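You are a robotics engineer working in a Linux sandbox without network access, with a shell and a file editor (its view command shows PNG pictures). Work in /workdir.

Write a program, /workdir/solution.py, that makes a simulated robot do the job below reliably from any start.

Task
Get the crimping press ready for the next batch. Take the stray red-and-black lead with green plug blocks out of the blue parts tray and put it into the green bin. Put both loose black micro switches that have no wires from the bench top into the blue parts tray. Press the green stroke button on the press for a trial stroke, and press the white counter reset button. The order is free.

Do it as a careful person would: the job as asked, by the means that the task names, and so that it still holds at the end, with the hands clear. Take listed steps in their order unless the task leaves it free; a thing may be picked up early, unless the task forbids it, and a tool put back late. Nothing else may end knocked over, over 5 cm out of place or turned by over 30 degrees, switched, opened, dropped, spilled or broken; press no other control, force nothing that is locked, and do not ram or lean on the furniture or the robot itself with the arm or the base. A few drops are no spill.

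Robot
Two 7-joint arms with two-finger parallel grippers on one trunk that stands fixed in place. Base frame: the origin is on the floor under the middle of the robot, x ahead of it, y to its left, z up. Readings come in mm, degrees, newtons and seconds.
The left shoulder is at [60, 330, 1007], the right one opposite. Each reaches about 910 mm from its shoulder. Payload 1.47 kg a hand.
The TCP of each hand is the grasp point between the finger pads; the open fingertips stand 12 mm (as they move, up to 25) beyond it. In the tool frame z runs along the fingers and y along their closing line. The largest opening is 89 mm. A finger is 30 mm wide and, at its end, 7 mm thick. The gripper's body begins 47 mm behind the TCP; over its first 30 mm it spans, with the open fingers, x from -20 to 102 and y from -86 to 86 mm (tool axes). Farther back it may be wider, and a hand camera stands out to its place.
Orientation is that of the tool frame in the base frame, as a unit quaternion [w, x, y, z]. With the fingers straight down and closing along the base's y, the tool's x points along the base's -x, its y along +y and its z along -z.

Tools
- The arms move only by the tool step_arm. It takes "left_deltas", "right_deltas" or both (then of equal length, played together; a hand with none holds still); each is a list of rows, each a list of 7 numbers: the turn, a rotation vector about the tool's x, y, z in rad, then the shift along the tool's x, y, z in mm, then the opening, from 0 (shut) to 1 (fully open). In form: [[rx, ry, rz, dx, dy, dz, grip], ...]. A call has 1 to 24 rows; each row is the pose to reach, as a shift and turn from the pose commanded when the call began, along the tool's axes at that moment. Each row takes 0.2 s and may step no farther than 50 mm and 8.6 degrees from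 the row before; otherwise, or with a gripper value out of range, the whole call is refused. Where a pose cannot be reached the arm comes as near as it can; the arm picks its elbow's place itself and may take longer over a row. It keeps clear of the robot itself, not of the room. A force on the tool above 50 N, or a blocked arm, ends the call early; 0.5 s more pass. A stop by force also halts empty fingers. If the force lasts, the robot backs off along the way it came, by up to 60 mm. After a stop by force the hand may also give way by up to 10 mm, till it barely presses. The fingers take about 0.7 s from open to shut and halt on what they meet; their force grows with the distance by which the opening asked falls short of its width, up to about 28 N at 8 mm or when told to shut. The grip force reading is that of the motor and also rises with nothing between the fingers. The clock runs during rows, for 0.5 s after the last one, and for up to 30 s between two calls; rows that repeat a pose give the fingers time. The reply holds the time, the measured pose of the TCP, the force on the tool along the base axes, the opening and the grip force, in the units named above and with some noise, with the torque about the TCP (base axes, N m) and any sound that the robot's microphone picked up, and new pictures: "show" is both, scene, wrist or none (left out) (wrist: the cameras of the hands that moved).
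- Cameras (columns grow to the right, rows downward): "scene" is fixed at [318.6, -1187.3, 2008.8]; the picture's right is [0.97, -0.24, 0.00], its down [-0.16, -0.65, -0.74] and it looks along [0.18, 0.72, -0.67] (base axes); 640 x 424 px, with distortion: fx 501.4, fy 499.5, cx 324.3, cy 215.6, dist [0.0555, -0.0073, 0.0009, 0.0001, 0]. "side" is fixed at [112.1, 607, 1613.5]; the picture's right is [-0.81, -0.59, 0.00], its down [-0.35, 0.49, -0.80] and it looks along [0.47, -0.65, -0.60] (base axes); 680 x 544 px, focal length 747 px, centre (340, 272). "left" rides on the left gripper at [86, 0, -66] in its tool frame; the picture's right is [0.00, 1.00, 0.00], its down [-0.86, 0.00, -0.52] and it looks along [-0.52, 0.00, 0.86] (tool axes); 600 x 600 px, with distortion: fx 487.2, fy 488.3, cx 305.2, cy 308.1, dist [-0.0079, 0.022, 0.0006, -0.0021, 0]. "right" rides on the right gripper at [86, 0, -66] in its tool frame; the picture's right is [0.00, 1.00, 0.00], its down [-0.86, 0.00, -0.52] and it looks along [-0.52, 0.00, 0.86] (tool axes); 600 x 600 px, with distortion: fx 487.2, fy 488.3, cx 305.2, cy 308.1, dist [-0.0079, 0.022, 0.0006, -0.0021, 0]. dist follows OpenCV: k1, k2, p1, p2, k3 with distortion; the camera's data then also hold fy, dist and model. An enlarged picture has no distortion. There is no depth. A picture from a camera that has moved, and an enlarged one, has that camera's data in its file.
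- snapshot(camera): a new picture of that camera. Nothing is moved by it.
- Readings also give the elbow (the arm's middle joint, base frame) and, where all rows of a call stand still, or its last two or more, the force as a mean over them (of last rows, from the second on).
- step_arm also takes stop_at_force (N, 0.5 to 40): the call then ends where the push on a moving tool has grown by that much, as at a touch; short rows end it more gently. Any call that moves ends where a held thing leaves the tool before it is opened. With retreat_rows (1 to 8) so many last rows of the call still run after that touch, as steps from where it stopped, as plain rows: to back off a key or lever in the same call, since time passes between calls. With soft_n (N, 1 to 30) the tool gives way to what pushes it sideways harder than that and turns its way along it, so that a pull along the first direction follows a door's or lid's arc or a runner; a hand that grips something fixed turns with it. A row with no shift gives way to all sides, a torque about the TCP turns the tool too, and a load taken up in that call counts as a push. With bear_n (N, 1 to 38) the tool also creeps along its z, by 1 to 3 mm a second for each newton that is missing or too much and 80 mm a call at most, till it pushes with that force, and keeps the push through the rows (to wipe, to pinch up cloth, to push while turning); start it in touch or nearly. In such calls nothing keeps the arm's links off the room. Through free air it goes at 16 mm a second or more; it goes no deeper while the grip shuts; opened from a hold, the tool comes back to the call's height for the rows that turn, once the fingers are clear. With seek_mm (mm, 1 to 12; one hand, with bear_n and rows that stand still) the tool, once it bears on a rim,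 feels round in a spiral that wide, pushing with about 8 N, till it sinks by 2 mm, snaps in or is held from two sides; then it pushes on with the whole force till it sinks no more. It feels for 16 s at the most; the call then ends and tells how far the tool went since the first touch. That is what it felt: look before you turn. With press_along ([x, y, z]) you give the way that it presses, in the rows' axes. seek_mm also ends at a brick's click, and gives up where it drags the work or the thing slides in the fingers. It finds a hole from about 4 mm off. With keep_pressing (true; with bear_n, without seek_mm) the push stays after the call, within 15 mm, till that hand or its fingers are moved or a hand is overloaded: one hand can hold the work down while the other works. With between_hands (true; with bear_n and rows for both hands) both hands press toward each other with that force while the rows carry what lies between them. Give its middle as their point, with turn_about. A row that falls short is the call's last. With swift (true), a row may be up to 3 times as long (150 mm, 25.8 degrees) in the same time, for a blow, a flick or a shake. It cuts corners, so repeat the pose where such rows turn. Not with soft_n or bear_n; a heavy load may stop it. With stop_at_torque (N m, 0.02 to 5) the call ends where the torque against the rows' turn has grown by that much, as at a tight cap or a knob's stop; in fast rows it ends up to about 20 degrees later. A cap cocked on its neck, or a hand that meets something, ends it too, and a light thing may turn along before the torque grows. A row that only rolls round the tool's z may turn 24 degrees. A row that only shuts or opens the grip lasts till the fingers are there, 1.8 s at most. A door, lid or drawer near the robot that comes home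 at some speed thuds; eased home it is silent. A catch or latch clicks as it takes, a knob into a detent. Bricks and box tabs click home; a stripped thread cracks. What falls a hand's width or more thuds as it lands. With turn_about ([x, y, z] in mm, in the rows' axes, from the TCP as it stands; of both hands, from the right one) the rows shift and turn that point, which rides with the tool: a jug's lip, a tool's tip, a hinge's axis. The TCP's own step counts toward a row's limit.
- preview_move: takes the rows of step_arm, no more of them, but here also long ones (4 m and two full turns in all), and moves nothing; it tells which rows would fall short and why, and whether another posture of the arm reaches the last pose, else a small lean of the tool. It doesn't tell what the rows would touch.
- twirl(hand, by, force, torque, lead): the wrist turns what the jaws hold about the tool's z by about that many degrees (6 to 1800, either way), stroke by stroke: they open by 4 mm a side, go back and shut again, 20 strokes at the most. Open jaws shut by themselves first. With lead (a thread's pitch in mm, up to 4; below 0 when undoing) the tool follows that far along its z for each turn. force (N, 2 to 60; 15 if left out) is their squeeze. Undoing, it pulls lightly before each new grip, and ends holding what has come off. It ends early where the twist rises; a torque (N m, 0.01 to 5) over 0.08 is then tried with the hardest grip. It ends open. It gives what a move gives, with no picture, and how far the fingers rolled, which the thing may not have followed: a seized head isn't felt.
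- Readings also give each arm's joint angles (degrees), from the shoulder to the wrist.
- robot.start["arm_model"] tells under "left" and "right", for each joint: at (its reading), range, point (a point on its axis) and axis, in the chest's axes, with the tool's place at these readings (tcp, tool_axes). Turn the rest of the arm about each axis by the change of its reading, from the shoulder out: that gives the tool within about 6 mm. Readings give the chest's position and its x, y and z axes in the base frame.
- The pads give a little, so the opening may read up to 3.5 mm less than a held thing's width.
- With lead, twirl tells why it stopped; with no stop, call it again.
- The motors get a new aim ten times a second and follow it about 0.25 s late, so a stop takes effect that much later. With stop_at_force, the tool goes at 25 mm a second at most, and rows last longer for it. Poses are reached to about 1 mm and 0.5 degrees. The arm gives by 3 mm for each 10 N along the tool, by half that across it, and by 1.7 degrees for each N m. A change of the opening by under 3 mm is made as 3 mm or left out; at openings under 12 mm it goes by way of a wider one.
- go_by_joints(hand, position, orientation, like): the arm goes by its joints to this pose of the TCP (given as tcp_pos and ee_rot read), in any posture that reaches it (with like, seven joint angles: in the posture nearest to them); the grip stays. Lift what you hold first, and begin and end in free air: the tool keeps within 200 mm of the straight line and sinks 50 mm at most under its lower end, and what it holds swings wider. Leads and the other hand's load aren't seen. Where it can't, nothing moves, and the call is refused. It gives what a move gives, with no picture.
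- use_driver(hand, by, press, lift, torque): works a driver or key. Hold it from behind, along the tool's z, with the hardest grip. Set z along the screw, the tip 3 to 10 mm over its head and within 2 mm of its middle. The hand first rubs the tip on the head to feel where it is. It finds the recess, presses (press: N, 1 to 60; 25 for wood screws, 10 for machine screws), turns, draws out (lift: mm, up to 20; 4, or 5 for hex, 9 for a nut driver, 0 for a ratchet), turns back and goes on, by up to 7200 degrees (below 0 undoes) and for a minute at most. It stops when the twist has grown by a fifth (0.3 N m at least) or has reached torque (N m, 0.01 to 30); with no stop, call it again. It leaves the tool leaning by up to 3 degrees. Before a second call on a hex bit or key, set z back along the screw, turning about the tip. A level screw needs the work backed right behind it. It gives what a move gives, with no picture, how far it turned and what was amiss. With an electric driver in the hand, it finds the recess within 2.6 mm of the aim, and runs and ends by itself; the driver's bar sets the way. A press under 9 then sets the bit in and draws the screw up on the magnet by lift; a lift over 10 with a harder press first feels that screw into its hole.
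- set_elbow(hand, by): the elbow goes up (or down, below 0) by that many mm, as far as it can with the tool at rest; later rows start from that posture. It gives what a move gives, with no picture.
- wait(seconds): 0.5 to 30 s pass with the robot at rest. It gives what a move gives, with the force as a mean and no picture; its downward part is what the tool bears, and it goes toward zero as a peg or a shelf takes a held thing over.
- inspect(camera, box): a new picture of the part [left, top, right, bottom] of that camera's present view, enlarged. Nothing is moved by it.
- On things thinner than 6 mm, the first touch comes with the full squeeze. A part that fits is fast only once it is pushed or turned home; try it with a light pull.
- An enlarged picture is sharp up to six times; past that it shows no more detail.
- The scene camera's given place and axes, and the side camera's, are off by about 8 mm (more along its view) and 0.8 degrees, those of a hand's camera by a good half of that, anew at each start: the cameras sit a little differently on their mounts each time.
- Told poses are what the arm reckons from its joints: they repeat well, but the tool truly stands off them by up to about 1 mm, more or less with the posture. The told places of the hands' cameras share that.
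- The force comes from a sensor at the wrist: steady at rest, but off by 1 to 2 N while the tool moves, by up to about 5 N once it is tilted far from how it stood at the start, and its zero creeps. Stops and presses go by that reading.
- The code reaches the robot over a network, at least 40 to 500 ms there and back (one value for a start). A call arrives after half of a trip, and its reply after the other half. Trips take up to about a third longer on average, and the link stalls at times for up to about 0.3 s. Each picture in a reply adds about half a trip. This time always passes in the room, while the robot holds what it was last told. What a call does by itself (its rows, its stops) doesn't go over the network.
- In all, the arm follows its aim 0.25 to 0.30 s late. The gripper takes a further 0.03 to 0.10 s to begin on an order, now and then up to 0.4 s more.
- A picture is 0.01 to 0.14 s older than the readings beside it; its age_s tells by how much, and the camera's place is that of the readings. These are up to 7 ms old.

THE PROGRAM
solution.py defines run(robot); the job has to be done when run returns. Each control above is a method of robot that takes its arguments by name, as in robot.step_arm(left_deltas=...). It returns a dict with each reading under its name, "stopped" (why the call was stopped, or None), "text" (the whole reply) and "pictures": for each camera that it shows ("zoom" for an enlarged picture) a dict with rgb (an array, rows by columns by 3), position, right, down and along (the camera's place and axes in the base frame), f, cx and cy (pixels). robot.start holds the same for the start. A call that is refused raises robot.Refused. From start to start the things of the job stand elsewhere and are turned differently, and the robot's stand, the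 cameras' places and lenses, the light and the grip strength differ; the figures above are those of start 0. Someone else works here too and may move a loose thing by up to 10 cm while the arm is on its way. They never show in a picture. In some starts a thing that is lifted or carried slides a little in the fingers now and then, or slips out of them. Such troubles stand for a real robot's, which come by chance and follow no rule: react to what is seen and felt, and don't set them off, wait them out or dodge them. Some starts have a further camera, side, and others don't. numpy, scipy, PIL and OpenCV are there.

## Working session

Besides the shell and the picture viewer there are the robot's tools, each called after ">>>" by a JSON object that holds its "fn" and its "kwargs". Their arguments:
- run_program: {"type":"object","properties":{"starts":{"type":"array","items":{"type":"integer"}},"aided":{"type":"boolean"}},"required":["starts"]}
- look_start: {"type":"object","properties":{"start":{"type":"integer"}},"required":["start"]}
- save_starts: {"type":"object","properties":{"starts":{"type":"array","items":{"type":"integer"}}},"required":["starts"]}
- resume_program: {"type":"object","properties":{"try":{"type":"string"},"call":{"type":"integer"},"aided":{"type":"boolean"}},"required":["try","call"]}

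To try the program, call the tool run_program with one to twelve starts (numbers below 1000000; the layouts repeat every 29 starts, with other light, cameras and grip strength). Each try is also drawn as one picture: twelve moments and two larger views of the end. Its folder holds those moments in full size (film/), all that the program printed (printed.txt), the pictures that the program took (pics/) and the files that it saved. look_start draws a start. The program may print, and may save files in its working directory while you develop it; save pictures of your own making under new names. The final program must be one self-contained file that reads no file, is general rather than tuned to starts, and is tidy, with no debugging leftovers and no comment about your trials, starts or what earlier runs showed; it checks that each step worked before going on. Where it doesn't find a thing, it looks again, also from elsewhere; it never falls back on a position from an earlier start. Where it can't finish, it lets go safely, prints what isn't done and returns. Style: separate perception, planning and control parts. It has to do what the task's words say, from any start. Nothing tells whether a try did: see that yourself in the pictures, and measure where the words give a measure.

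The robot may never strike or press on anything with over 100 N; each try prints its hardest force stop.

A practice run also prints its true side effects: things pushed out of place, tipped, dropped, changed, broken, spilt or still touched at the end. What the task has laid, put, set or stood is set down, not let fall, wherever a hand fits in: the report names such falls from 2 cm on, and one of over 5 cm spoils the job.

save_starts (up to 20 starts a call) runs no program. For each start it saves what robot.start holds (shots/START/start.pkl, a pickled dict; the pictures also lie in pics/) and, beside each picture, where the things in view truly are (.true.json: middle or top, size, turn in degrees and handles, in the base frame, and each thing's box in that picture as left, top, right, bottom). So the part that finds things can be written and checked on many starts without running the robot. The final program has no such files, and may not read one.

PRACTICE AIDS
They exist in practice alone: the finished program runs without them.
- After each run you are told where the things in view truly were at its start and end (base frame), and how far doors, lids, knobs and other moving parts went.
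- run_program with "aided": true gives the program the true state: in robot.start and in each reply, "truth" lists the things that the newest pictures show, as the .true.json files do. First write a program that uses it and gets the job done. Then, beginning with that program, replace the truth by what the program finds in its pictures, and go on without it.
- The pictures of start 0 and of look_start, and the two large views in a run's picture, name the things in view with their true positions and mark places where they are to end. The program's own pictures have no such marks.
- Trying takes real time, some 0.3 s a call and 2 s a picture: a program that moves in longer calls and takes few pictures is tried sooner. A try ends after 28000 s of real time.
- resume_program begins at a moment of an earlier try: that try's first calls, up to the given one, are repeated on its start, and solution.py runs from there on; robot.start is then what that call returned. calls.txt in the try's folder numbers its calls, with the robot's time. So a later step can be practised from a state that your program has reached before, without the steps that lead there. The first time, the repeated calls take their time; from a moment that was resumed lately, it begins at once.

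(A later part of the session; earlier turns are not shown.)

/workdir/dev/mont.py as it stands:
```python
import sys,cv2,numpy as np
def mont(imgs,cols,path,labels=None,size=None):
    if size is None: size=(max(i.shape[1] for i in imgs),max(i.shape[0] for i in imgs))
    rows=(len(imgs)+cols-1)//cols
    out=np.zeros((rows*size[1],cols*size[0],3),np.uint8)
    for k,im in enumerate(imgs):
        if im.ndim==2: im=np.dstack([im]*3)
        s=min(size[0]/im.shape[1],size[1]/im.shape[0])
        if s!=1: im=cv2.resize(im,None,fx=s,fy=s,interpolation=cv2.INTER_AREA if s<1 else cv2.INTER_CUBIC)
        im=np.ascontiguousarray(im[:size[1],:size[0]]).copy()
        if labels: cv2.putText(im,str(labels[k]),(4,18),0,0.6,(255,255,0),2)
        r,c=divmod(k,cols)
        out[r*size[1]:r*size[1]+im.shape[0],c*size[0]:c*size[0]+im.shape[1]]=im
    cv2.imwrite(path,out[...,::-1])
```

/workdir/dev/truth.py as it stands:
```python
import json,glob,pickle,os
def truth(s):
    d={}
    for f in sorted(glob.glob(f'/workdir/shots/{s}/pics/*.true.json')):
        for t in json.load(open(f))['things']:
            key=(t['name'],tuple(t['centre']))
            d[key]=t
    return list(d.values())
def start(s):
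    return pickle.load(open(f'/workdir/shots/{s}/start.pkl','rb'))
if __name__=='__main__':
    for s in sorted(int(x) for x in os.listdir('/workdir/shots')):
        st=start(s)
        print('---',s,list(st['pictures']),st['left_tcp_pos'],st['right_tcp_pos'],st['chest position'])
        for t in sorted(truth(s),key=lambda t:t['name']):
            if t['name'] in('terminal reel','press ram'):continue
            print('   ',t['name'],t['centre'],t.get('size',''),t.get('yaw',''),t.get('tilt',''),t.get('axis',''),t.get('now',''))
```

View /workdir/view/m_right.png

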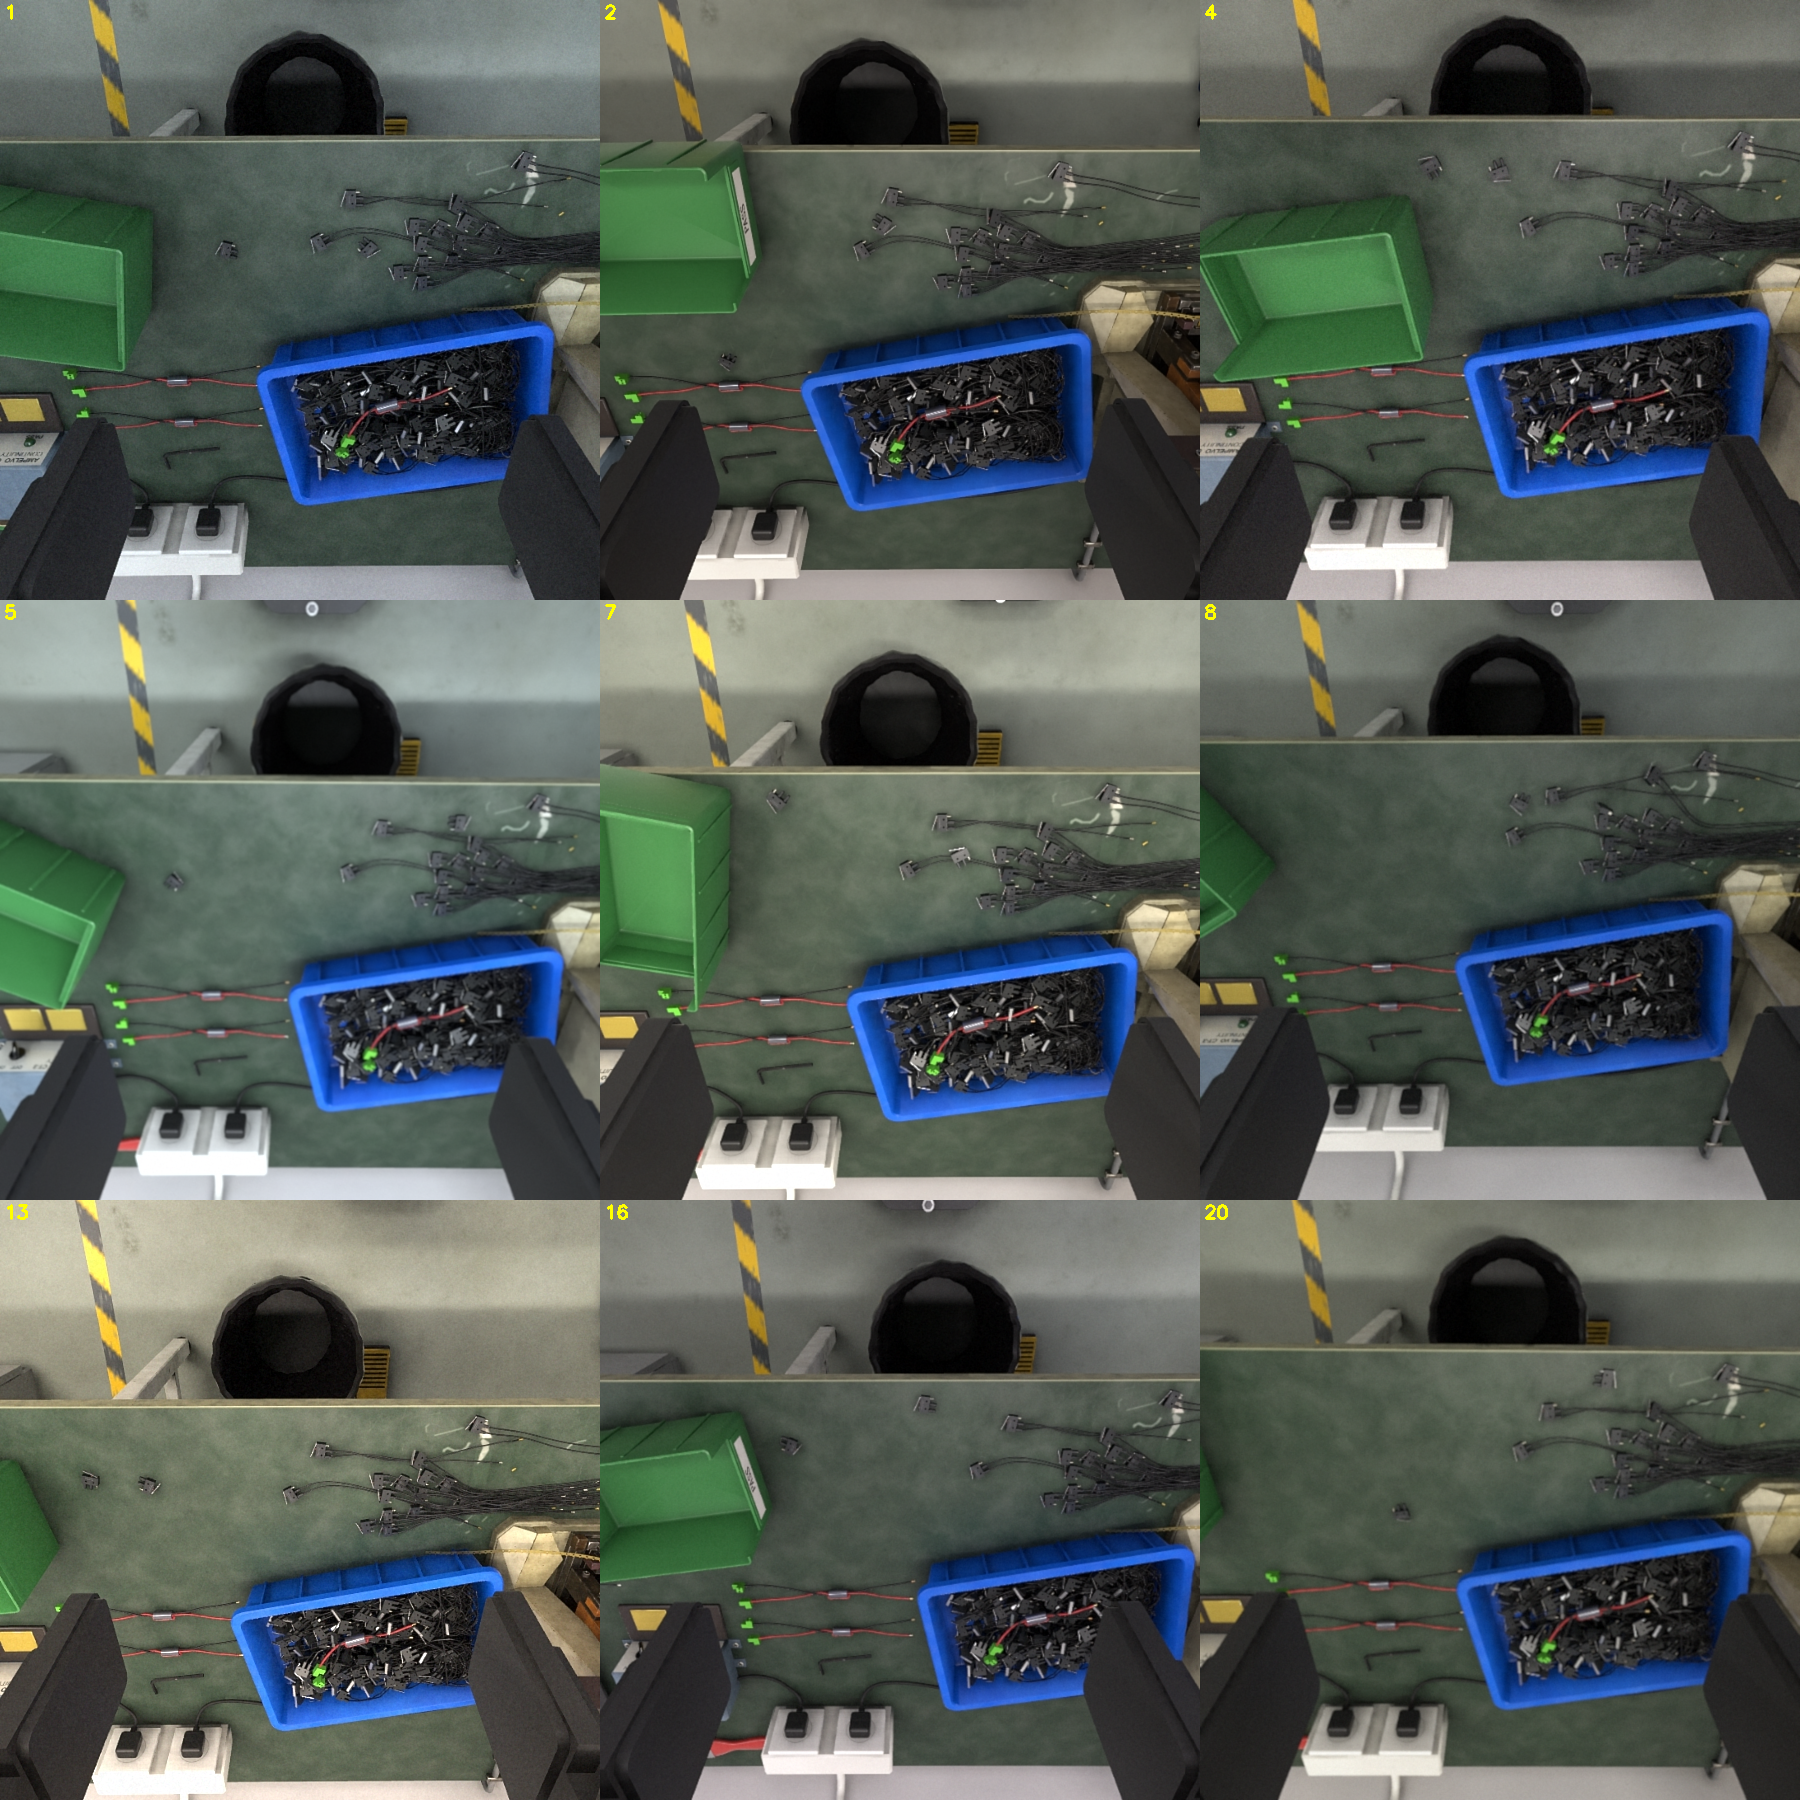

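View /workdir/view/m_scene.png

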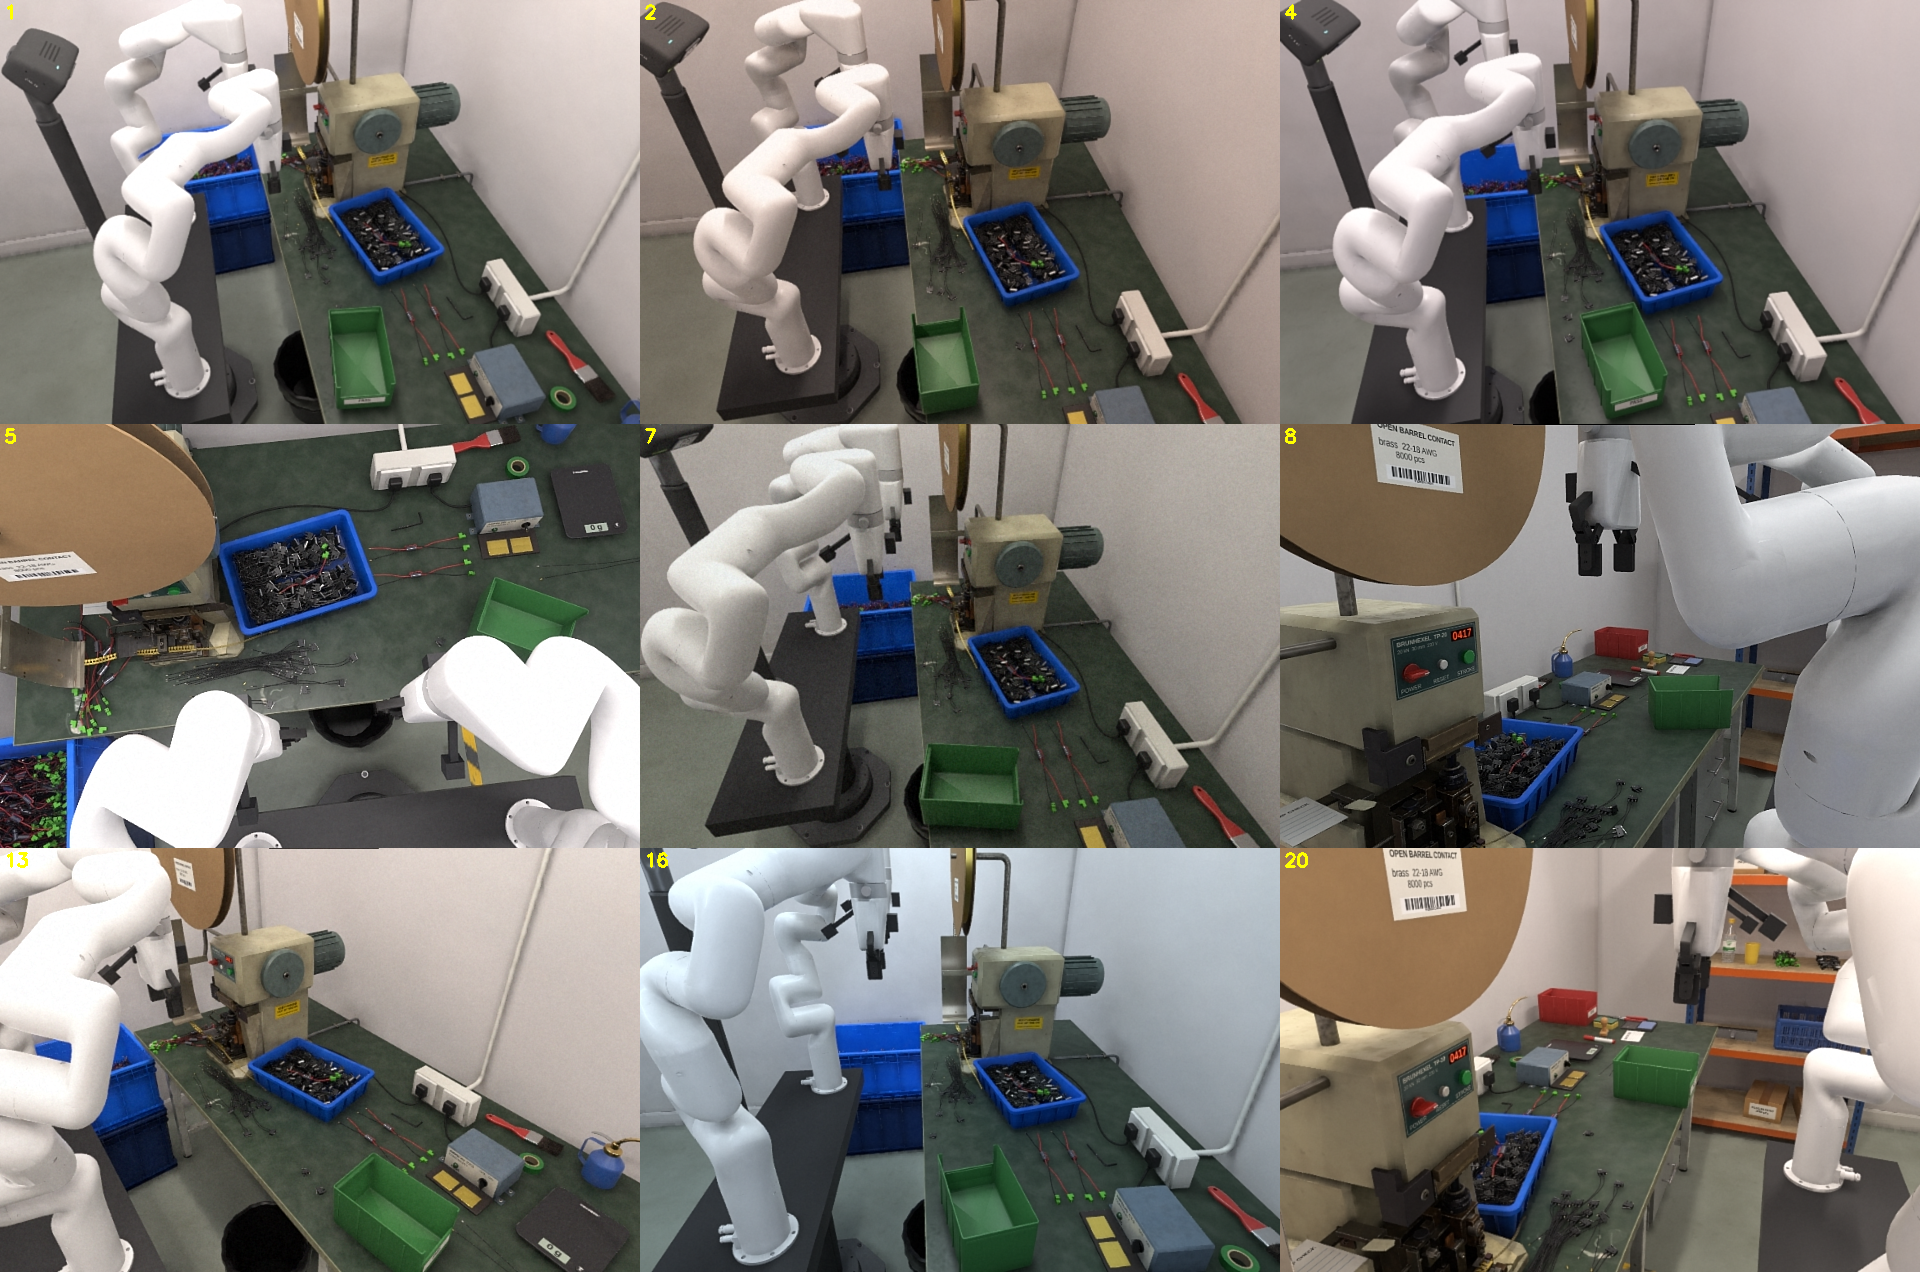

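```bash
cd /workdir
cat > dev/kin.py <<'E'
import numpy as np
from scipy.spatial.transform import Rotation as Rot
class Chain:
    def __init__(s,start,hand):
        m=start['arm_model'][hand]
        s.at=np.radians(m['at']); s.lim=np.radians(m['range'])
        C=np.array(start['chest axes']).T; o=np.array(start['chest position'])
        s.pts=np.array(m['point'])@C.T+o; s.ax=np.array(m['axis'])@C.T
        s.ax/=np.linalg.norm(s.ax,axis=1)[:,None]
        s.tcp=C@np.array(m['tcp'])+o; s.R=C@np.array(m['tool_axes']).T
    def fk(s,q):
        R=np.eye(3);t=np.zeros(3);P=[];A=[]
        for i in range(7):
            P.append(R@s.pts[i]+t);A.append(R@s.ax[i])
            r=Rot.from_rotvec(s.ax[i]*(q[i]-s.at[i])).as_matrix()
            t=t+R@(s.pts[i]-r@s.pts[i]);R=R@r
        return R@s.tcp+t,R@s.R,np.array(P),np.array(A)
    def ik(s,p,R,q0,it=100):
        q=np.array(q0,float)
        for _ in range(it):
            pp,RR,P,A=s.fk(q)
            e=np.r_[(p-pp)/200,Rot.from_matrix(R@RR.T).as_rotvec()]
            if np.linalg.norm(e)<1e-4:break
            J=np.r_[np.cross(A,pp-P).T/200,A.T]
            dq=J.T@np.linalg.solve(J@J.T+1e-3*np.eye(6),e)
            dq*=min(1,0.2/np.abs(dq).max())
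            q=np.clip(q+dq,s.lim[:,0],s.lim[:,1])
        return q,np.linalg.norm(e[:3])*200,np.degrees(np.linalg.norm(e[3:]))
E
cd dev; python3 -c "
from truth import *; from kin import *
np.set_printoptions(precision=1,suppress=True)
st=start(0)
for h in ('left','right'):
    c=Chain(st,h)
    p,R,P,A=c.fk(np.zeros(7)); print(h,p,R,P,A,sep='\n')
c=Chain(st,'left')
def path(c,q,p1,R1,n=30):
    p0,R0,_,_=c.fk(q)
    rv=Rot.from_matrix(R0.T@R1).as_rotvec()
    for k in range(1,n+1):
        q,e,a=c.ik(p0+(p1-p0)*k/n,R0@Rot.from_rotvec(rv*k/n).as_matrix(),q)
    return q,e,a
for name,R1 in dict(camdown=np.array([[0,0,-1],[0,1,0],[1,0,0]]).T,camleft=np.array([[0,1,0],[0,0,1],[1,0,0]]).T,camright=np.array([[0,-1,0],[0,0,-1],[1,0,0]]).T).items():
  for tgt in ([545,148,1128],[545,448,1128],[645,148,1128],[440,200,1128],[440,330,1128]):
    q,e,a=path(c,c.at,np.array(tgt),R1); print(name,tgt,np.degrees(q),round(e,1),round(a,1),c.fk(q)[2][[3,5]].ravel())
"
python3 -c "
from truth import *; from mont import *
ims=[start(16)['pictures']['scene']['rgb'][0:160,150:330],start(8)['pictures']['scene']['rgb'][0:170,240:420],start(7)['pictures']['scene']['rgb'][30:200,130:310],start(20)['pictures']['scene']['rgb'][0:170,350:530]]
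mont(ims,4,'../view/a.png',size=(450,425))"
```

```text
left
[ -40.8  330.  1889.4]
[[-1. -0. -0.]
 [ 0. -1.  0.]
 [-0.  0.  1.]]
[[  60.2  329.9 1007. ]
 [  60.2  329.9 1007. ]
 [  60.2  329.9 1300. ]
 [ 112.7  329.9 1300. ]
 [  35.1  329.9 1642.5]
 [  35.1  329.9 1642.5]
 [ -40.8  329.9 1739.6]]
[[ 0.  0. -1.]
 [ 0.  1.  0.]
 [ 0. -0. -1.]
 [ 0.  1.  0.]
 [ 0. -0. -1.]
 [ 0.  1. -0.]
 [ 0. -0. -1.]]
right
[ -41.1 -330.1 1889.3]
[[-1. -0. -0.]
 [ 0. -1.  0.]
 [-0.  0.  1.]]
[[  60.  -330.1 1007. ]
 [  60.  -330.1 1007. ]
 [  60.  -330.1 1300. ]
 [ 112.6 -330.1 1300. ]
 [  35.  -330.1 1642.5]
 [  35.  -330.1 1642.5]
 [ -41.1 -330.1 1739.5]]
[[ 0.  0.  1.]
 [ 0.  1.  0.]
 [-0. -0.  1.]
 [ 0.  1. -0.]
 [-0.  0.  1.]
 [ 0.  1. -0.]
 [-0.  0.  1.]]
camdown [545, 148, 1128] [  30.1  -21.8   -0.7  143.1 -132.6   42.1  -39.1] 0.0 0.0 [   8.6  360.5 1298.5  298.1  196.  1186.8]
camdown [545, 448, 1128] [  56.8  -71.1  -69.5  141.7 -159.7   21.4  -82.3] 0.0 0.0 [ -47.3  583.7 1119.2  298.1  523.3 1138.1]
camdown [645, 148, 1128] [  32.4   -3.9   -9.6  125.1 -141.1   38.2  -33.1] 0.0 0.0 [  91.7  320.2 1302.8  398.1  189.5 1191.5]
camdown [440, 200, 1128] [  28.4  -51.3   -0.1  163.  -124.4   35.2  -50.1] 0.0 0.0 [-112.1  423.4 1231.   193.1  258.3 1176.6]
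camdown [440, 330, 1128] [  35.1  -73.3  -41.6  166.9 -143.2   27.2  -75. ] 0.0 0.0 [-139.9  513.4 1129.   193.1  403.4 1147.6]
camleft [545, 148, 1128] [  49.9  -23.3  -18.3  144.1 -132.7   47.4 -134.7] 0.0 0.0 [  27.5  394.3 1295.7  298.1  201.5 1182. ]
camleft [545, 448, 1128] [  56.5  -70.3  -69.3  141.6 -160.4   21.1 -170.8] 0.0 0.0 [ -47.8  581.7 1123.3  298.1  523.  1140.1]
camleft [645, 148, 1128] [  47.2   -4.2  -24.   125.2 -141.    38.9 -124.1] 0.0 0.0 [  93.6  325.2 1302.7  398.1  190.6 1190.9]
camleft [440, 200, 1128] [  52.3  -55.5  -18.4  165.5 -124.1   50.8 -152.9] 0.0 0.0 [ -57.   508.8 1214.   193.1  267.6 1162.7]
camleft [440, 330, 1128] [  40.6  -79.3  -46.9  168.4 -140.1   32.3 -175. ] 0.0 0.0 [-128.3  542.1 1096.7  193.1  405.7 1134.7]
camright [545, 148, 1128] [-56.4 -49.6  78.5 152.3  17.4 -38.3 -54.4] 0.0 0.0 [ -16.7  121.4 1205.   298.1  192.1 1066.2]
camright [545, 448, 1128] [  57.4  -37.   -72.2  157.   -11.7  -48.5 -117.6] 0.0 0.0 [  14.3  494.3 1250.8  298.1  412.8 1060.7]
camright [645, 148, 1128] [-86.3 -35.5 103.5 132.5  24.6 -42.9 -72.5] 0.0 0.0 [  99.3  147.  1238.5  398.1  170.7 1055.6]
camright [440, 200, 1128] [-28.6 -62.8  54.9 174.5   5.6 -33.2 -47.9] 0.0 0.0 [-135.8  174.  1167.8  193.1  250.9 1071.6]
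camright [440, 330, 1128] [ -2.9 -39.3   1.6 179.8  -2.2 -50.5 -87.6] 0.0 0.0 [ -84.4  321.1 1267.   193.1  333.1 1052.1]
```

View /workdir/view/a.png

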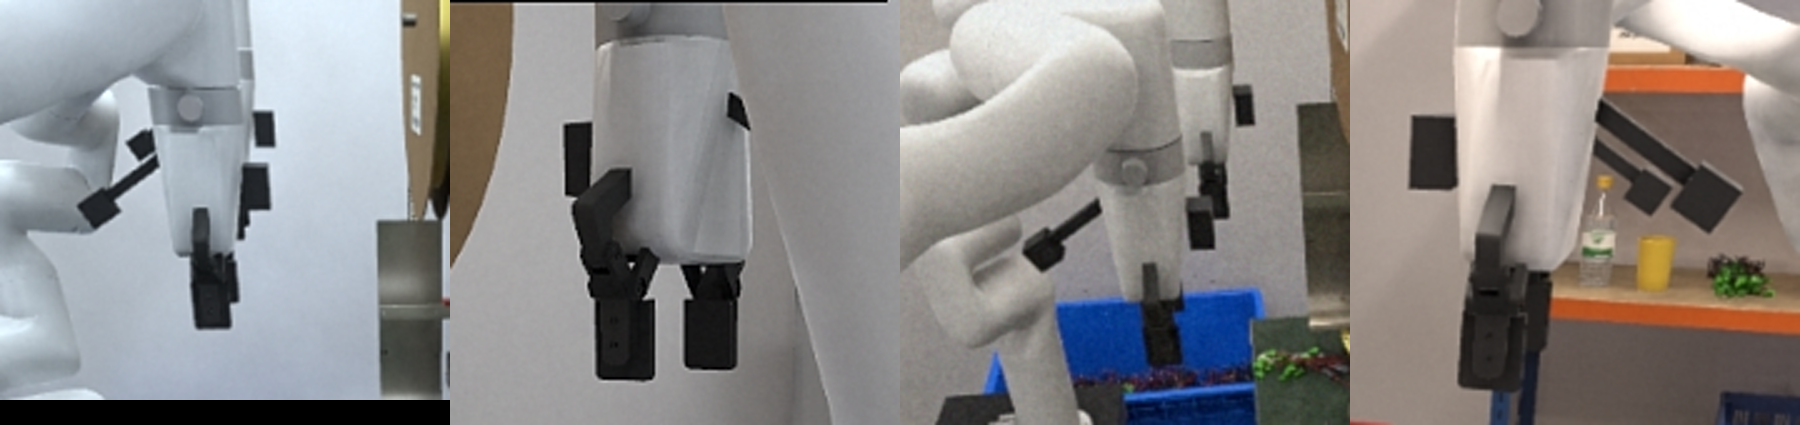

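```bash
cd /workdir; cat > dev/base.py <<'E'
import numpy as np, cv2, pickle
from scipy.spatial.transform import Rotation as Rot
np.set_printoptions(precision=1,suppress=True,linewidth=150)
def unit(v):
    v=np.asarray(v,float); return v/np.linalg.norm(v)
def frame(z,x):
    z=unit(z); x=np.asarray(x,float); x=unit(x-z*(x@z)); return np.c_[x,np.cross(z,x),z]
CAM=np.array([86,0,-66.]); ALONG=unit([-0.516,0,0.8565])
class Arm:
    def __init__(s,robot,side):
        s.r=robot;s.side=side;s.grip=1.0;s.take(robot.start)
    def take(s,rep):
        s.rep=rep;h=s.side
        s.p=np.array(rep[h+'_tcp_pos'],float);w,x,y,z=rep[h+'_ee_rot'];s.R=Rot.from_quat([x,y,z,w]).as_matrix()
        s.q=np.array(rep[h+'_joint angles']);s.F=np.array(rep[h+'_contact_force']);s.w=rep[h+'_gripper_width']
    def move(s,p=None,R=None,grip=None,step=45,turn=8,hold=0,**kw):
        p=s.p if p is None else np.asarray(p,float);R=s.R if R is None else R
        if grip is not None:s.grip=grip
        while True:
            d=s.R.T@(p-s.p);rv=Rot.from_matrix(s.R.T@R).as_rotvec()
            n=max(1,int(np.ceil(max(np.linalg.norm(d)/step,np.degrees(np.linalg.norm(rv))/turn))))
            m=min(n,20)
            rows=[[*(rv*k/n),*(d*k/n),s.grip] for k in range(1,m+1)]
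            if m==n: rows+=[rows[-1]]*hold
            rep=s.r.step_arm(**{s.side+'_deltas':[[float(v) for v in r] for r in rows]},**kw);s.take(rep)
            if rep['stopped'] or m==n:break
        print(s.side,'t',rep['time'],'p',s.p,'err',round(np.linalg.norm(s.p-p),1),round(np.degrees(Rot.from_matrix(s.R.T@R).magnitude()),1),'q',s.q,'F',s.F,'w',s.w,rep['stopped'] or '',rep.get('sound',''))
        return rep
SAVED={}
def keep(name,rep):
    pic=list(rep['pictures'].values())[0]
    SAVED[name]=dict(pic=pic,rep={k:v for k,v in rep.items() if k!='pictures'})
    pickle.dump(SAVED[name],open(name+'.pkl','wb'))
    return pic
def camdown(yaw_deg,tilt=0):
    """tool orientation whose camera looks straight down; camera lies toward yaw from the tcp"""
    a=np.radians(yaw_deg); R=frame([0,0,-1],[np.cos(a),np.sin(a),0])
    return R@Rot.from_rotvec([0,np.radians(31.07-tilt),0]).as_matrix()
def truth(rep,name):
    t=rep['truth']; t=t['things'] if isinstance(t,dict) else t
    return [x for x in t if x['name']==name]
E
cat > dev/x1.py <<'E'
def run(robot):
    st=robot.start
    L=Arm(robot,'left');Rr=Arm(robot,'right')
    b=np.array(truth(st,'stroke button')[0]['handles'][0]);print(b)
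    Rh=frame([1,0,0],[0,0,-1])
    Rl=frame([1,0,-0.6],[0,0,-1])
    L.move([b[0]-220,b[1]+50,1180],Rl)
    keep('panel0',robot.snapshot(camera='left'))
    L.move([b[0]-150,b[1]+25,1128],Rh,grip=0,hold=3)
    keep('panel1',robot.snapshot(camera='left'))
    keep('scene1',robot.snapshot(camera='scene'))
    keep('panel1z',robot.inspect(camera='left',box=[150,100,450,400]))
    for k,y in enumerate((b[1],b[1]+50)):
        L.move([b[0]-45,y,1128],Rh,step=20)
        keep(f'near{k}',robot.snapshot(camera='left'))
        for i in range(14):
            rep=L.move([b[0]-30+i,y,1128],Rh,hold=2)
            print('   ',[l for l in rep['text'].split('\n') if 'sound' in l or 'heard' in l], [ (k2,v) for k2,v in rep.items() if k2 not in st])
            if abs(L.F[0])>22:break
        rep=robot.snapshot(camera='left');print(rep.get('truth'))
        L.move([b[0]-150,b[1]+25,1128],Rh,step=20)
        rep=robot.wait(seconds=2);print(rep['text'])
        keep(f'after{k}',robot.snapshot(camera='left'))
    L.move([330,330,1200],frame([1,0,-1.5],[0,0,-1]))
    sw=[np.array(t['centre']) for t in truth(st,'spare micro switch')]
    R=frame([0,0,-1],[-1,1,0]);Rr.move([400,-200,1200],R)
    R=frame([0,0,-1],[0,1,0]);Rr.move([400,-200,1200],R)
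    R=camdown(90);Rr.move(np.array([450,-150,1250])-R@CAM,R)
    keep('top0',robot.snapshot(camera='right'))
    Rr.move(np.array([450,-30,1100])-R@CAM,R)
    keep('top1',robot.snapshot(camera='right'))
    keep('top1z',robot.inspect(camera='right',box=[200,200,400,400]))
    keep('top1zz',robot.inspect(camera='right',box=[250,230,350,330]))
    for k,c in enumerate(sw):
        Rr.move(c+[0,0,220]-R@CAM,R)
        keep(f'sw{k}',robot.snapshot(camera='right'))
        keep(f'sw{k}z',robot.inspect(camera='right',box=[225,228,385,388]))
    f=np.array(truth(st,'ferrite of the front lead')[0]['centre'])
    Rr.move([450,-150,1100],R)
    R=camdown(-70+180)
    Rr.move(f+[0,-60,330]-R@CAM,R)
    keep('lead',robot.snapshot(camera='right'))
    keep('leadz',robot.inspect(camera='right',box=[155,100,455,400]))
    R=camdown(60)
    c=np.array(truth(st,'parts bin')[0]['centre'])
    Rr.move(c+[0,0,400]-R@CAM,R)
    keep('bin',robot.snapshot(camera='right'))
E
cat dev/base.py dev/x1.py > solution.py; python3 -c "import solution"
```

```text
(no output)
```

>>> {"fn": "run_program", "kwargs": {"starts": [8], "aided": true}}

```text
start 8: the program ran to its end; ended at 74 s after 67 calls; force stops 0; side effects: none; picture: runs/003_start8/film.png
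truly, at the start (base frame, mm): ferrite of the front lead middle [669.0, -19.0, 822.0], turned -73.0 degrees; parts bin middle [452.0, -551.0, 812.0], turned -59.0 degrees; spare micro switch middle [425.0, -103.0, 753.0], turned -26.0 degrees; parts tray middle [705.0, 11.0, 790.0], turned -78.0 degrees; spare micro switch middle [431.0, 3.0, 760.0], turned -114.0 degrees; stroke button middle [560.0, 248.0, 1128.0], slid to -0.0 (shut 0.0, open 4.0); counter reset button middle [560.0, 298.0, 1128.0], slid to -0.0 (shut 0.0, open 4.0); press power switch middle [556.0, 349.0, 1128.0], turned to 90.0 degrees (shut 0.0, open 90.0); terminal reel middle [519.0, 350.0, 1500.0], turned to 0.0 degrees (shut -190.0, open 360.0); press ram middle [569.0, 287.0, 944.0], slid to 0.0 (shut 0.0, open 30.0)
truly, at the end (base frame, mm): ferrite of the front lead middle [669.0, -19.0, 822.0], turned -73.0 degrees; parts bin middle [452.0, -551.0, 812.0], turned -59.0 degrees; spare micro switch middle [425.0, -103.0, 753.0], turned -26.0 degrees; parts tray middle [705.0, 11.0, 790.0], turned -78.0 degrees; spare micro switch middle [431.0, 3.0, 760.0], turned -114.0 degrees; stroke button middle [560.0, 248.0, 1128.0], slid to -0.0 (shut 0.0, open 4.0); counter reset button middle [560.0, 298.0, 1128.0], slid to -0.0 (shut 0.0, open 4.0); press power switch middle [556.0, 349.0, 1128.0], turned to 90.0 degrees (shut 0.0, open 90.0); press ram middle [569.0, 287.0, 944.0], slid to 0.0 (shut 0.0, open 30.0); terminal reel middle [519.0, 350.0, 1500.0], turned to 0.0 degrees (shut -190.0, open 360.0); front wire end of the test switch middle [630.0, -652.0, 751.0], turned 95.0 degrees; check sheet middle [646.0, 465.0, 951.0], turned -92.0 degrees; rear wire end of the test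 switch middle [667.0, -652.0, 751.0], turned 86.0 degrees; plug block middle [667.0, -463.0, 757.0], turned -91.0 degrees
truly, parts that move: stroke button slides from 0 (shut) to 4 (open) mm: -0 at the start, -0 to 4 on the way, -0 at the end; counter reset button slides from 0 (shut) to 4 (open) mm: -0 at the start, -0 to 4 on the way, -0 at the end; press power switch turns from 0 (shut) to 90 (open) degrees: 90 at the start, 90 to 90 on the way, 90 at the end; terminal reel turns from -190 (shut) to 360 (open) degrees: 0 at the start, 0 to 0 on the way, 0 at the end; press ram slides from 0 (shut) to 30 (open) mm: 0 at the start, 0 to 0 on the way, 0 at the end; spent carrier strip turns from -25 (shut) to 40 (open) degrees: -23.7 at the start, -23.7 to -23.7 on the way, -23.7 at the end; second switch lever turns from 0 (shut) to 16 (open) degrees: -0 at the start, -0 to -0 on the way, -0 at the end; fourteenth switch lever turns from 0 (shut) to 16 (open) degrees: -0 at the start, -0 to -0 on the way, -0 at the end
centre': [475.0, 193.0, 759.0], 'corners': [[480.0, 135.0, 753.0], [465.0, 251.0, 751.0], [465.0, 251.0, 751.0], [480.0, 135.0, 753.0]], 'top_z': 766.0}, {'name': 'switch wire', 'centre': [490.0, 200.0, 754.0], 'corners': [[508.0, 36.0, 754.0], [473.0, 367.0, 751.0], [473.0, 367.0, 751.0], [508.0, 36.0, 754.0]], 'top_z': 761.0}]
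left t 50.1 p [ 414.   273.9 1128.6] err 9.1 0.4 q [  55.6  -89.   -39.5  175.8 -127.6   53.3  -92.8] F [0.3 0.3 0.1] w 0.0  
time: 52.6
left_tcp_pos: [414.2, 273.8, 1128.5]
left_ee_rot: [0.706, -0.002, 0.709, 0.0]
left_contact_force: [0.2, 0.3, -0.3]
left_mean force: [0.28, 0.3, -0.24]
left_torque: [0.0, -0.03, -0.05]
left_gripper_width: 0.0
left_gripper_force: 18.2
left_joint angles: [55.6, -89.0, -39.6, 175.8, -127.6, 53.2, -92.8]
left_elbow: [-77.0, 590.1, 1052.9]
right_tcp_pos: [299.8, -112.6, 1286.2]
right_ee_rot: [0.0, 0.0, 1.0, 0.0]
right_contact_force: [0.2, -0.2, -0.1]
right_mean force: [0.0, -0.19, -0.06]
right_torque: [0.03, 0.03, 0.01]
right_gripper_width: 88.7
right_gripper_force: 0.0
right_joint angles: [38.6, -13.7, 2.6, 75.8, 0.7, 118.0, -138.5]
right_elbow: [44.2, -339.9, 1304.0]
chest position: [0.0, -0.0, 1007.2]
chest axes: [[1.0, 0.0, 0.0], [0.0, 1.0, 0.0], [0.0, 0.0, 1.0]]
left t 55.0 p [ 329.9  329.8 1200.9] err 0.9 0.5 q [  60.   -70.7  -15.8  131.9  -40.8   92.1 -139.9] F [-0.1  0.2 -0.3] w 0.0  
right t 57.0 p [ 400.1 -201.  1200.1] err 1.0 0.2 q [  26.9  -16.4   -4.6   94.9   -1.3  101.5 -112.7] F [-0.1 -0.7  0.1] w 88.7  
right t 58.9 p [ 399.9 -198.9 1199.9] err 1.1 0.3 q [ 20.8 -16.5   0.3  95.1   0.  101.2 -69. ] F [-0.1 -0.1 -0.4] w 88.7  
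right t 60.3 p [ 450.1 -189.4 1148.8] err 0.4 0.3 q [ 19.5 -16.9 -14.  110.   27.1  83.9 -86.4] F [ 0.8  0.5 -1.6] w 88.7  
right t 62.0 p [450.  -69.3 998.8] err 0.4 0.2 q [ 26.2  -9.6  -3.5 128.3  35.3  54.2 -86.7] F [ 0.7  0.2 -1.7] w 88.7  
right t 63.8 p [ 425.2 -143.6  872.7] err 1.2 0.5 q [  24.2   -6.4   -8.5  145.2   46.4   41.6 -110.1] F [ 0.5  0.6 -1.1] w 88.7  
right t 65.3 p [431.  -34.7 878.5] err 2.0 0.3 q [ 31.2   1.3  -0.2 136.7  49.3  35.7 -98.4] F [ 0.3  0.9 -1.5] w 88.7  
right t 67.4 p [ 449.5 -152.2 1099.9] err 2.3 0.2 q [ 20.8 -17.1 -10.1 118.6  28.8  73.9 -85.9] F [ 1.   0.5 -1.5] w 88.7  
right t 70.4 p [ 681.1 -115.4 1048.8] err 2.8 0.1 q [  2.4  57.8  24.1  22.4  11.  104.1 -91.2] F [ 0.5  0.1 -2. ] w 88.7  
right t 73.9 p [ 434.  -586.  1112.1] err 2.2 0.2 q [ -38.4    0.7  -11.9   95.9   29.4   94.5 -110.9] F [ 0.8  1.5 -0.7] w 88.7
```

```bash
cd /workdir; ls runs/003_start8 runs/003_start8/*/ | head -70 | tr '\n' ' '; cut -c1-170 runs/003_start8/printed.txt | grep -v "^    \[\] \[('left_mean" | head -60
```

```text
runs/003_start8: after0.pkl after1.pkl bin.pkl calls.txt film film.png lead.pkl leadz.pkl near0.pkl near1.pkl panel0.pkl panel1.pkl panel1z.pkl pics printed.txt scene1.pkl solution.py sw0.pkl sw0z.pkl sw1.pkl sw1z.pkl top0.pkl top1.pkl top1z.pkl top1zz.pkl  runs/003_start8/film/: 00_0s.png 01_5s.png 02_10s.png 03_23s.png 04_29s.png 05_34s.png 06_41s.png 07_47s.png 08_53s.png 09_64s.png 10_70s.png 11_74s.png  runs/003_start8/pics/: 000_left.json 000_left.png 000_right.json 000_right.png 000_scene.json 000_scene.png 000_side.json 000_side.png 002_left.json 002_left.png 004_left.json 004_left.png 005_scene.json 005_scene.png 006_zoom.json 006_zoom.png 008_left.json 008_left.png 026_left.json 026_left.png 030_left.json 030_left.png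 032_left.json 032_left.png 050_left.json 050_left.png 054_left.json 054_left.png [ 555.  248. 1128.]
left t 2.2 p [ 335.   298.  1179.9] err 0.1 0.1 q [  60.2  -88.2  -10.5  155.6  -58.3   75.2 -127.7] F [0.1 0.3 0. ] w 88.7  
left t 4.4 p [ 405.   272.9 1128.7] err 0.7 0.4 q [  54.4  -92.2  -39.2  177.5 -126.3   52.7  -95.4] F [0.1 0.3 0. ] w 0.0  
left t 6.5 p [ 509.9  248.3 1127.2] err 0.9 0.1 q [  76.3  -68.3  -53.5  159.9 -144.3   60.7  -79.8] F [ 0.3  0.2 -0.4] w 0.0  
left t 7.9 p [ 524.9  248.7 1128.2] err 0.7 0.4 q [  78.3  -66.2  -55.3  157.  -145.1   59.9  -78.8] F [ 0.2  0.1 -0.1] w 0.0  
left t 9.1 p [ 526.2  247.8 1127.9] err 0.3 0.4 q [  78.3  -66.2  -55.9  156.9 -146.3   59.3  -78.6] F [ 0.2  0.1 -0.3] w 0.0  
left t 10.3 p [ 526.9  247.6 1128.1] err 0.4 0.5 q [  79.1  -66.4  -56.2  157.  -146.5   60.6  -78.3] F [0.1 0.1 0. ] w 0.0  
left t 11.5 p [ 528.   248.2 1128.3] err 0.4 0.2 q [  79.   -66.2  -56.1  156.7 -146.2   60.3  -78.8] F [ 0.1  0.  -0.1] w 0.0  
left t 12.8 p [ 529.   248.  1128.1] err 0.1 0.2 q [  79.3  -65.9  -56.3  156.5 -146.3   60.3  -78.7] F [ 0.1  0.1 -0.2] w 0.0  
left t 14.0 p [ 530.2  248.3 1127.2] err 0.9 0.3 q [  79.1  -66.1  -56.8  156.3 -147.    59.3  -78.7] F [ 0.3  0.2 -0.2] w 0.0  
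left t 15.2 p [ 530.6  247.3 1128.1] err 0.8 0.2 q [  79.5  -65.6  -56.5  156.2 -146.4   60.2  -78.4] F [ 0.3  0.  -0.2] w 0.0  
left t 16.4 p [ 532.   247.9 1128. ] err 0.1 0.2 q [  79.5  -65.5  -56.7  156.  -146.6   60.   -78.4] F [-0.7 -0.6 -0.2] w 0.0  
left t 17.6 p [ 532.5  248.4 1128. ] err 0.6 0.3 q [  79.2  -65.8  -57.   155.8 -147.    59.   -78.6] F [-1.2 -0.6 -0.1] w 0.0  
left t 18.9 p [ 534.3  248.3 1128.1] err 0.4 0.2 q [  79.8  -65.2  -57.   155.5 -146.8   59.9  -78.2] F [-2.1  1.1 -0.2] w 0.0  
    ['heard: click'] [('left_mean force', [-1.77, 0.93, -0.22]), ('right_mean force', [0.19, -0.13, -0.07]), ("left joints allow a turn about the tool's z of", [200.0, -2
left t 20.1 p [ 534.8  248.1 1128.1] err 0.2 0.2 q [  79.9  -65.1  -57.1  155.4 -146.8   59.9  -78.1] F [-2.2  1.4 -0.2] w 0.0  
left t 21.4 p [ 535.   247.6 1128.1] err 1.1 0.3 q [  79.8  -65.2  -57.3  155.3 -147.2   59.1  -78.3] F [-2.6  0.9 -0.3] w 0.0  
left t 22.6 p [ 535.1  247.6 1128.1] err 1.9 0.3 q [  79.8  -65.1  -57.4  155.3 -147.2   59.   -78.2] F [-7.4  2.2 -0.3] w 0.0  
left t 23.8 p [ 535.2  247.3 1128.2] err 2.9 0.2 q [  80.5  -65.4  -57.4  155.3 -146.8   60.3  -78.5] F [-14.8   3.    0. ] w 0.0  
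[{'name': 'ferrite of the front lead', 'centre': [669.0, -19.0, 822.0], 'size': [29.0, 16.0, 14.0], 'yaw': -73.0, 'tilt': 1, 'foot_top_z': [815.0, 829.0]}, {'name': 'part
left t 26.0 p [ 410.9  274.2 1127.8] err 6.0 0.3 q [  54.9  -89.8  -39.3  176.5 -127.4   53.1  -93.3] F [0.3 0.1 0.1] w 0.0  
time: 28.6
left_tcp_pos: [411.3, 274.1, 1127.9]
left_ee_rot: [0.707, -0.002, 0.707, 0.002]
left_contact_force: [0.3, 0.3, -0.1]
left_mean force: [0.29, 0.19, -0.05]
left_torque: [-0.01, 0.0, -0.06]
left_gripper_width: 0.0
left_gripper_force: 18.8
left_joint angles: [55.0, -89.7, -39.3, 176.4, -127.4, 53.1, -93.2]
left_elbow: [-80.9, 588.9, 1048.9]
right_tcp_pos: [299.7, -112.4, 1286.2]
right_ee_rot: [0.0, 0.0, 1.0, 0.0]
right_contact_force: [0.0, -0.1, 0.1]
right_mean force: [0.1, -0.19, -0.02]
right_torque: [0.02, -0.01, 0.01]
right_gripper_width: 88.7
right_gripper_force: 0.0
right_joint angles: [38.6, -13.7, 2.6, 75.8, 0.7, 118.0, -138.5]
right_elbow: [44.2, -339.9, 1304.0]
chest position: [0.1, 0.0, 1007.1]
chest axes: [[1.0, 0.0, 0.0], [0.0, 1.0, 0.0], [0.0, 0.0, 1.0]]
left t 30.6 p [ 510.4  296.7 1127.6] err 1.4 0.3 q [  68.8  -75.9  -57.8  159.8 -147.5   51.6  -86.4] F [-0.1  0.4  0.1] w 0.0  
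left t 31.9 p [ 525.1  298.5 1127.6] err 0.6 0.3 q [  71.2  -73.9  -59.4  157.3 -149.    52.2  -85.2] F [ 0.4  0.2 -0.1] w 0.0  
left t 33.1 p [ 526.   298.3 1128.6] err 0.7 0.2 q [  71.2  -74.   -59.5  157.  -149.    51.3  -85.4] F [ 0.   0.2 -0.2] w 0.0  
left t 34.4 p [ 526.6  297.5 1127.5] err 0.8 0.3 q [  71.4  -73.8  -59.7  157.  -149.2   51.5  -85.2] F [ 0.2  0.3 -0.1] w 0.0  
left t 35.6 p [ 528.3  298.4 1128.8] err 0.9 0.3 q [  71.7  -73.4  -59.5  156.7 -149.    52.1  -84.9] F [ 0.3  0.2 -0.1] w 0.0  
left t 36.9 p [ 529.1  297.9 1127.9] err 0.2 0.6 q [  72.   -73.8  -60.1  156.6 -149.5   51.7  -85.3] F [ 0.5  0.  -0.2] w 0.0  
left t 38.1 p [ 529.7  297.9 1128.1] err 0.3 0.6 q [  72.2  -73.3  -59.8  156.6 -149.2   52.9  -84.8] F [ 0.1  0.1 -0.2] w 0.0  
left t 39.4 p [ 531.   297.7 1127.8] err 0.4 0.3 q [  72.3  -73.4  -60.2  156.3 -149.6   52.1  -84.9] F [-0.2 -0.1 -0.3] w 0.0  
left t 40.6 p [ 531.   298.  1127.9] err 1.0 0.8 q [  72.1  -73.6  -60.5  156.1 -149.8   51.1  -85.1] F [-2.1 -1.  -0.1] w 0.0  
left t 41.8 p [ 532.2  297.8 1128.1] err 0.8 0.5 q [  72.6  -73.   -60.1  156.2 -149.6   52.6  -84.5] F [-5.1 -0.1 -0.2] w 0.0  
left t 43.0 p [ 533.1  298.1 1128. ] err 0.9 0.2 q [  72.5  -73.1  -60.6  155.8 -150.    51.5  -84.7] F [-7.5  0.  -0.2] w 0.0  
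left t 44.2 p [ 534.   298.  1127.9] err 1.0 0.2 q [  73.1  -73.5  -60.8  155.7 -150.    52.1  -85.2] F [-9.8  1.4  0. ] w 0.0  
    ['heard: click'] [('left_mean force', [-9.91, 1.44, -0.04]), ('right_mean force', [0.15, -0.21, 0.0]), ("left joints allow a turn about the tool's z of", [180.0, -290
left t 45.5 p [ 534.9  297.8 1127.9] err 1.1 0.3 q [  73.4  -73.2  -60.7  155.7 -150.    52.8  -84.8] F [-11.9   1.   -0.1] w 0.0  
left t 46.7 p [ 535.3  298.  1127.9] err 1.7 0.3 q [  73.2  -73.3  -61.1  155.4 -150.4   51.7  -85. ] F [-16.1   2.   -0.2] w 0.0  
left t 48.0 p [ 535.7  298.  1127.9] err 2.3 0.4 q [  73.5  -73.   -60.9  155.5 -150.3   52.6  -84.6] F [-25.5   4.3  -0.2] w 0.0  
[{'name': 'ferrite of the front lead', 'centre': [669.0, -19.0, 822.0], 'size': [29.0, 16.0, 14.0], 'yaw': -73.0, 'tilt': 1, 'foot_top_z': [815.0, 829.0]}, {'name': 'part
left t 50.1 p [ 414.   273.9 1128.6] err 9.1 0.4 q [  55.6  -89.   -39.5  175.8 -127.6   53.3  -92.8] F [0.3 0.3 0.1] w 0.0  
```

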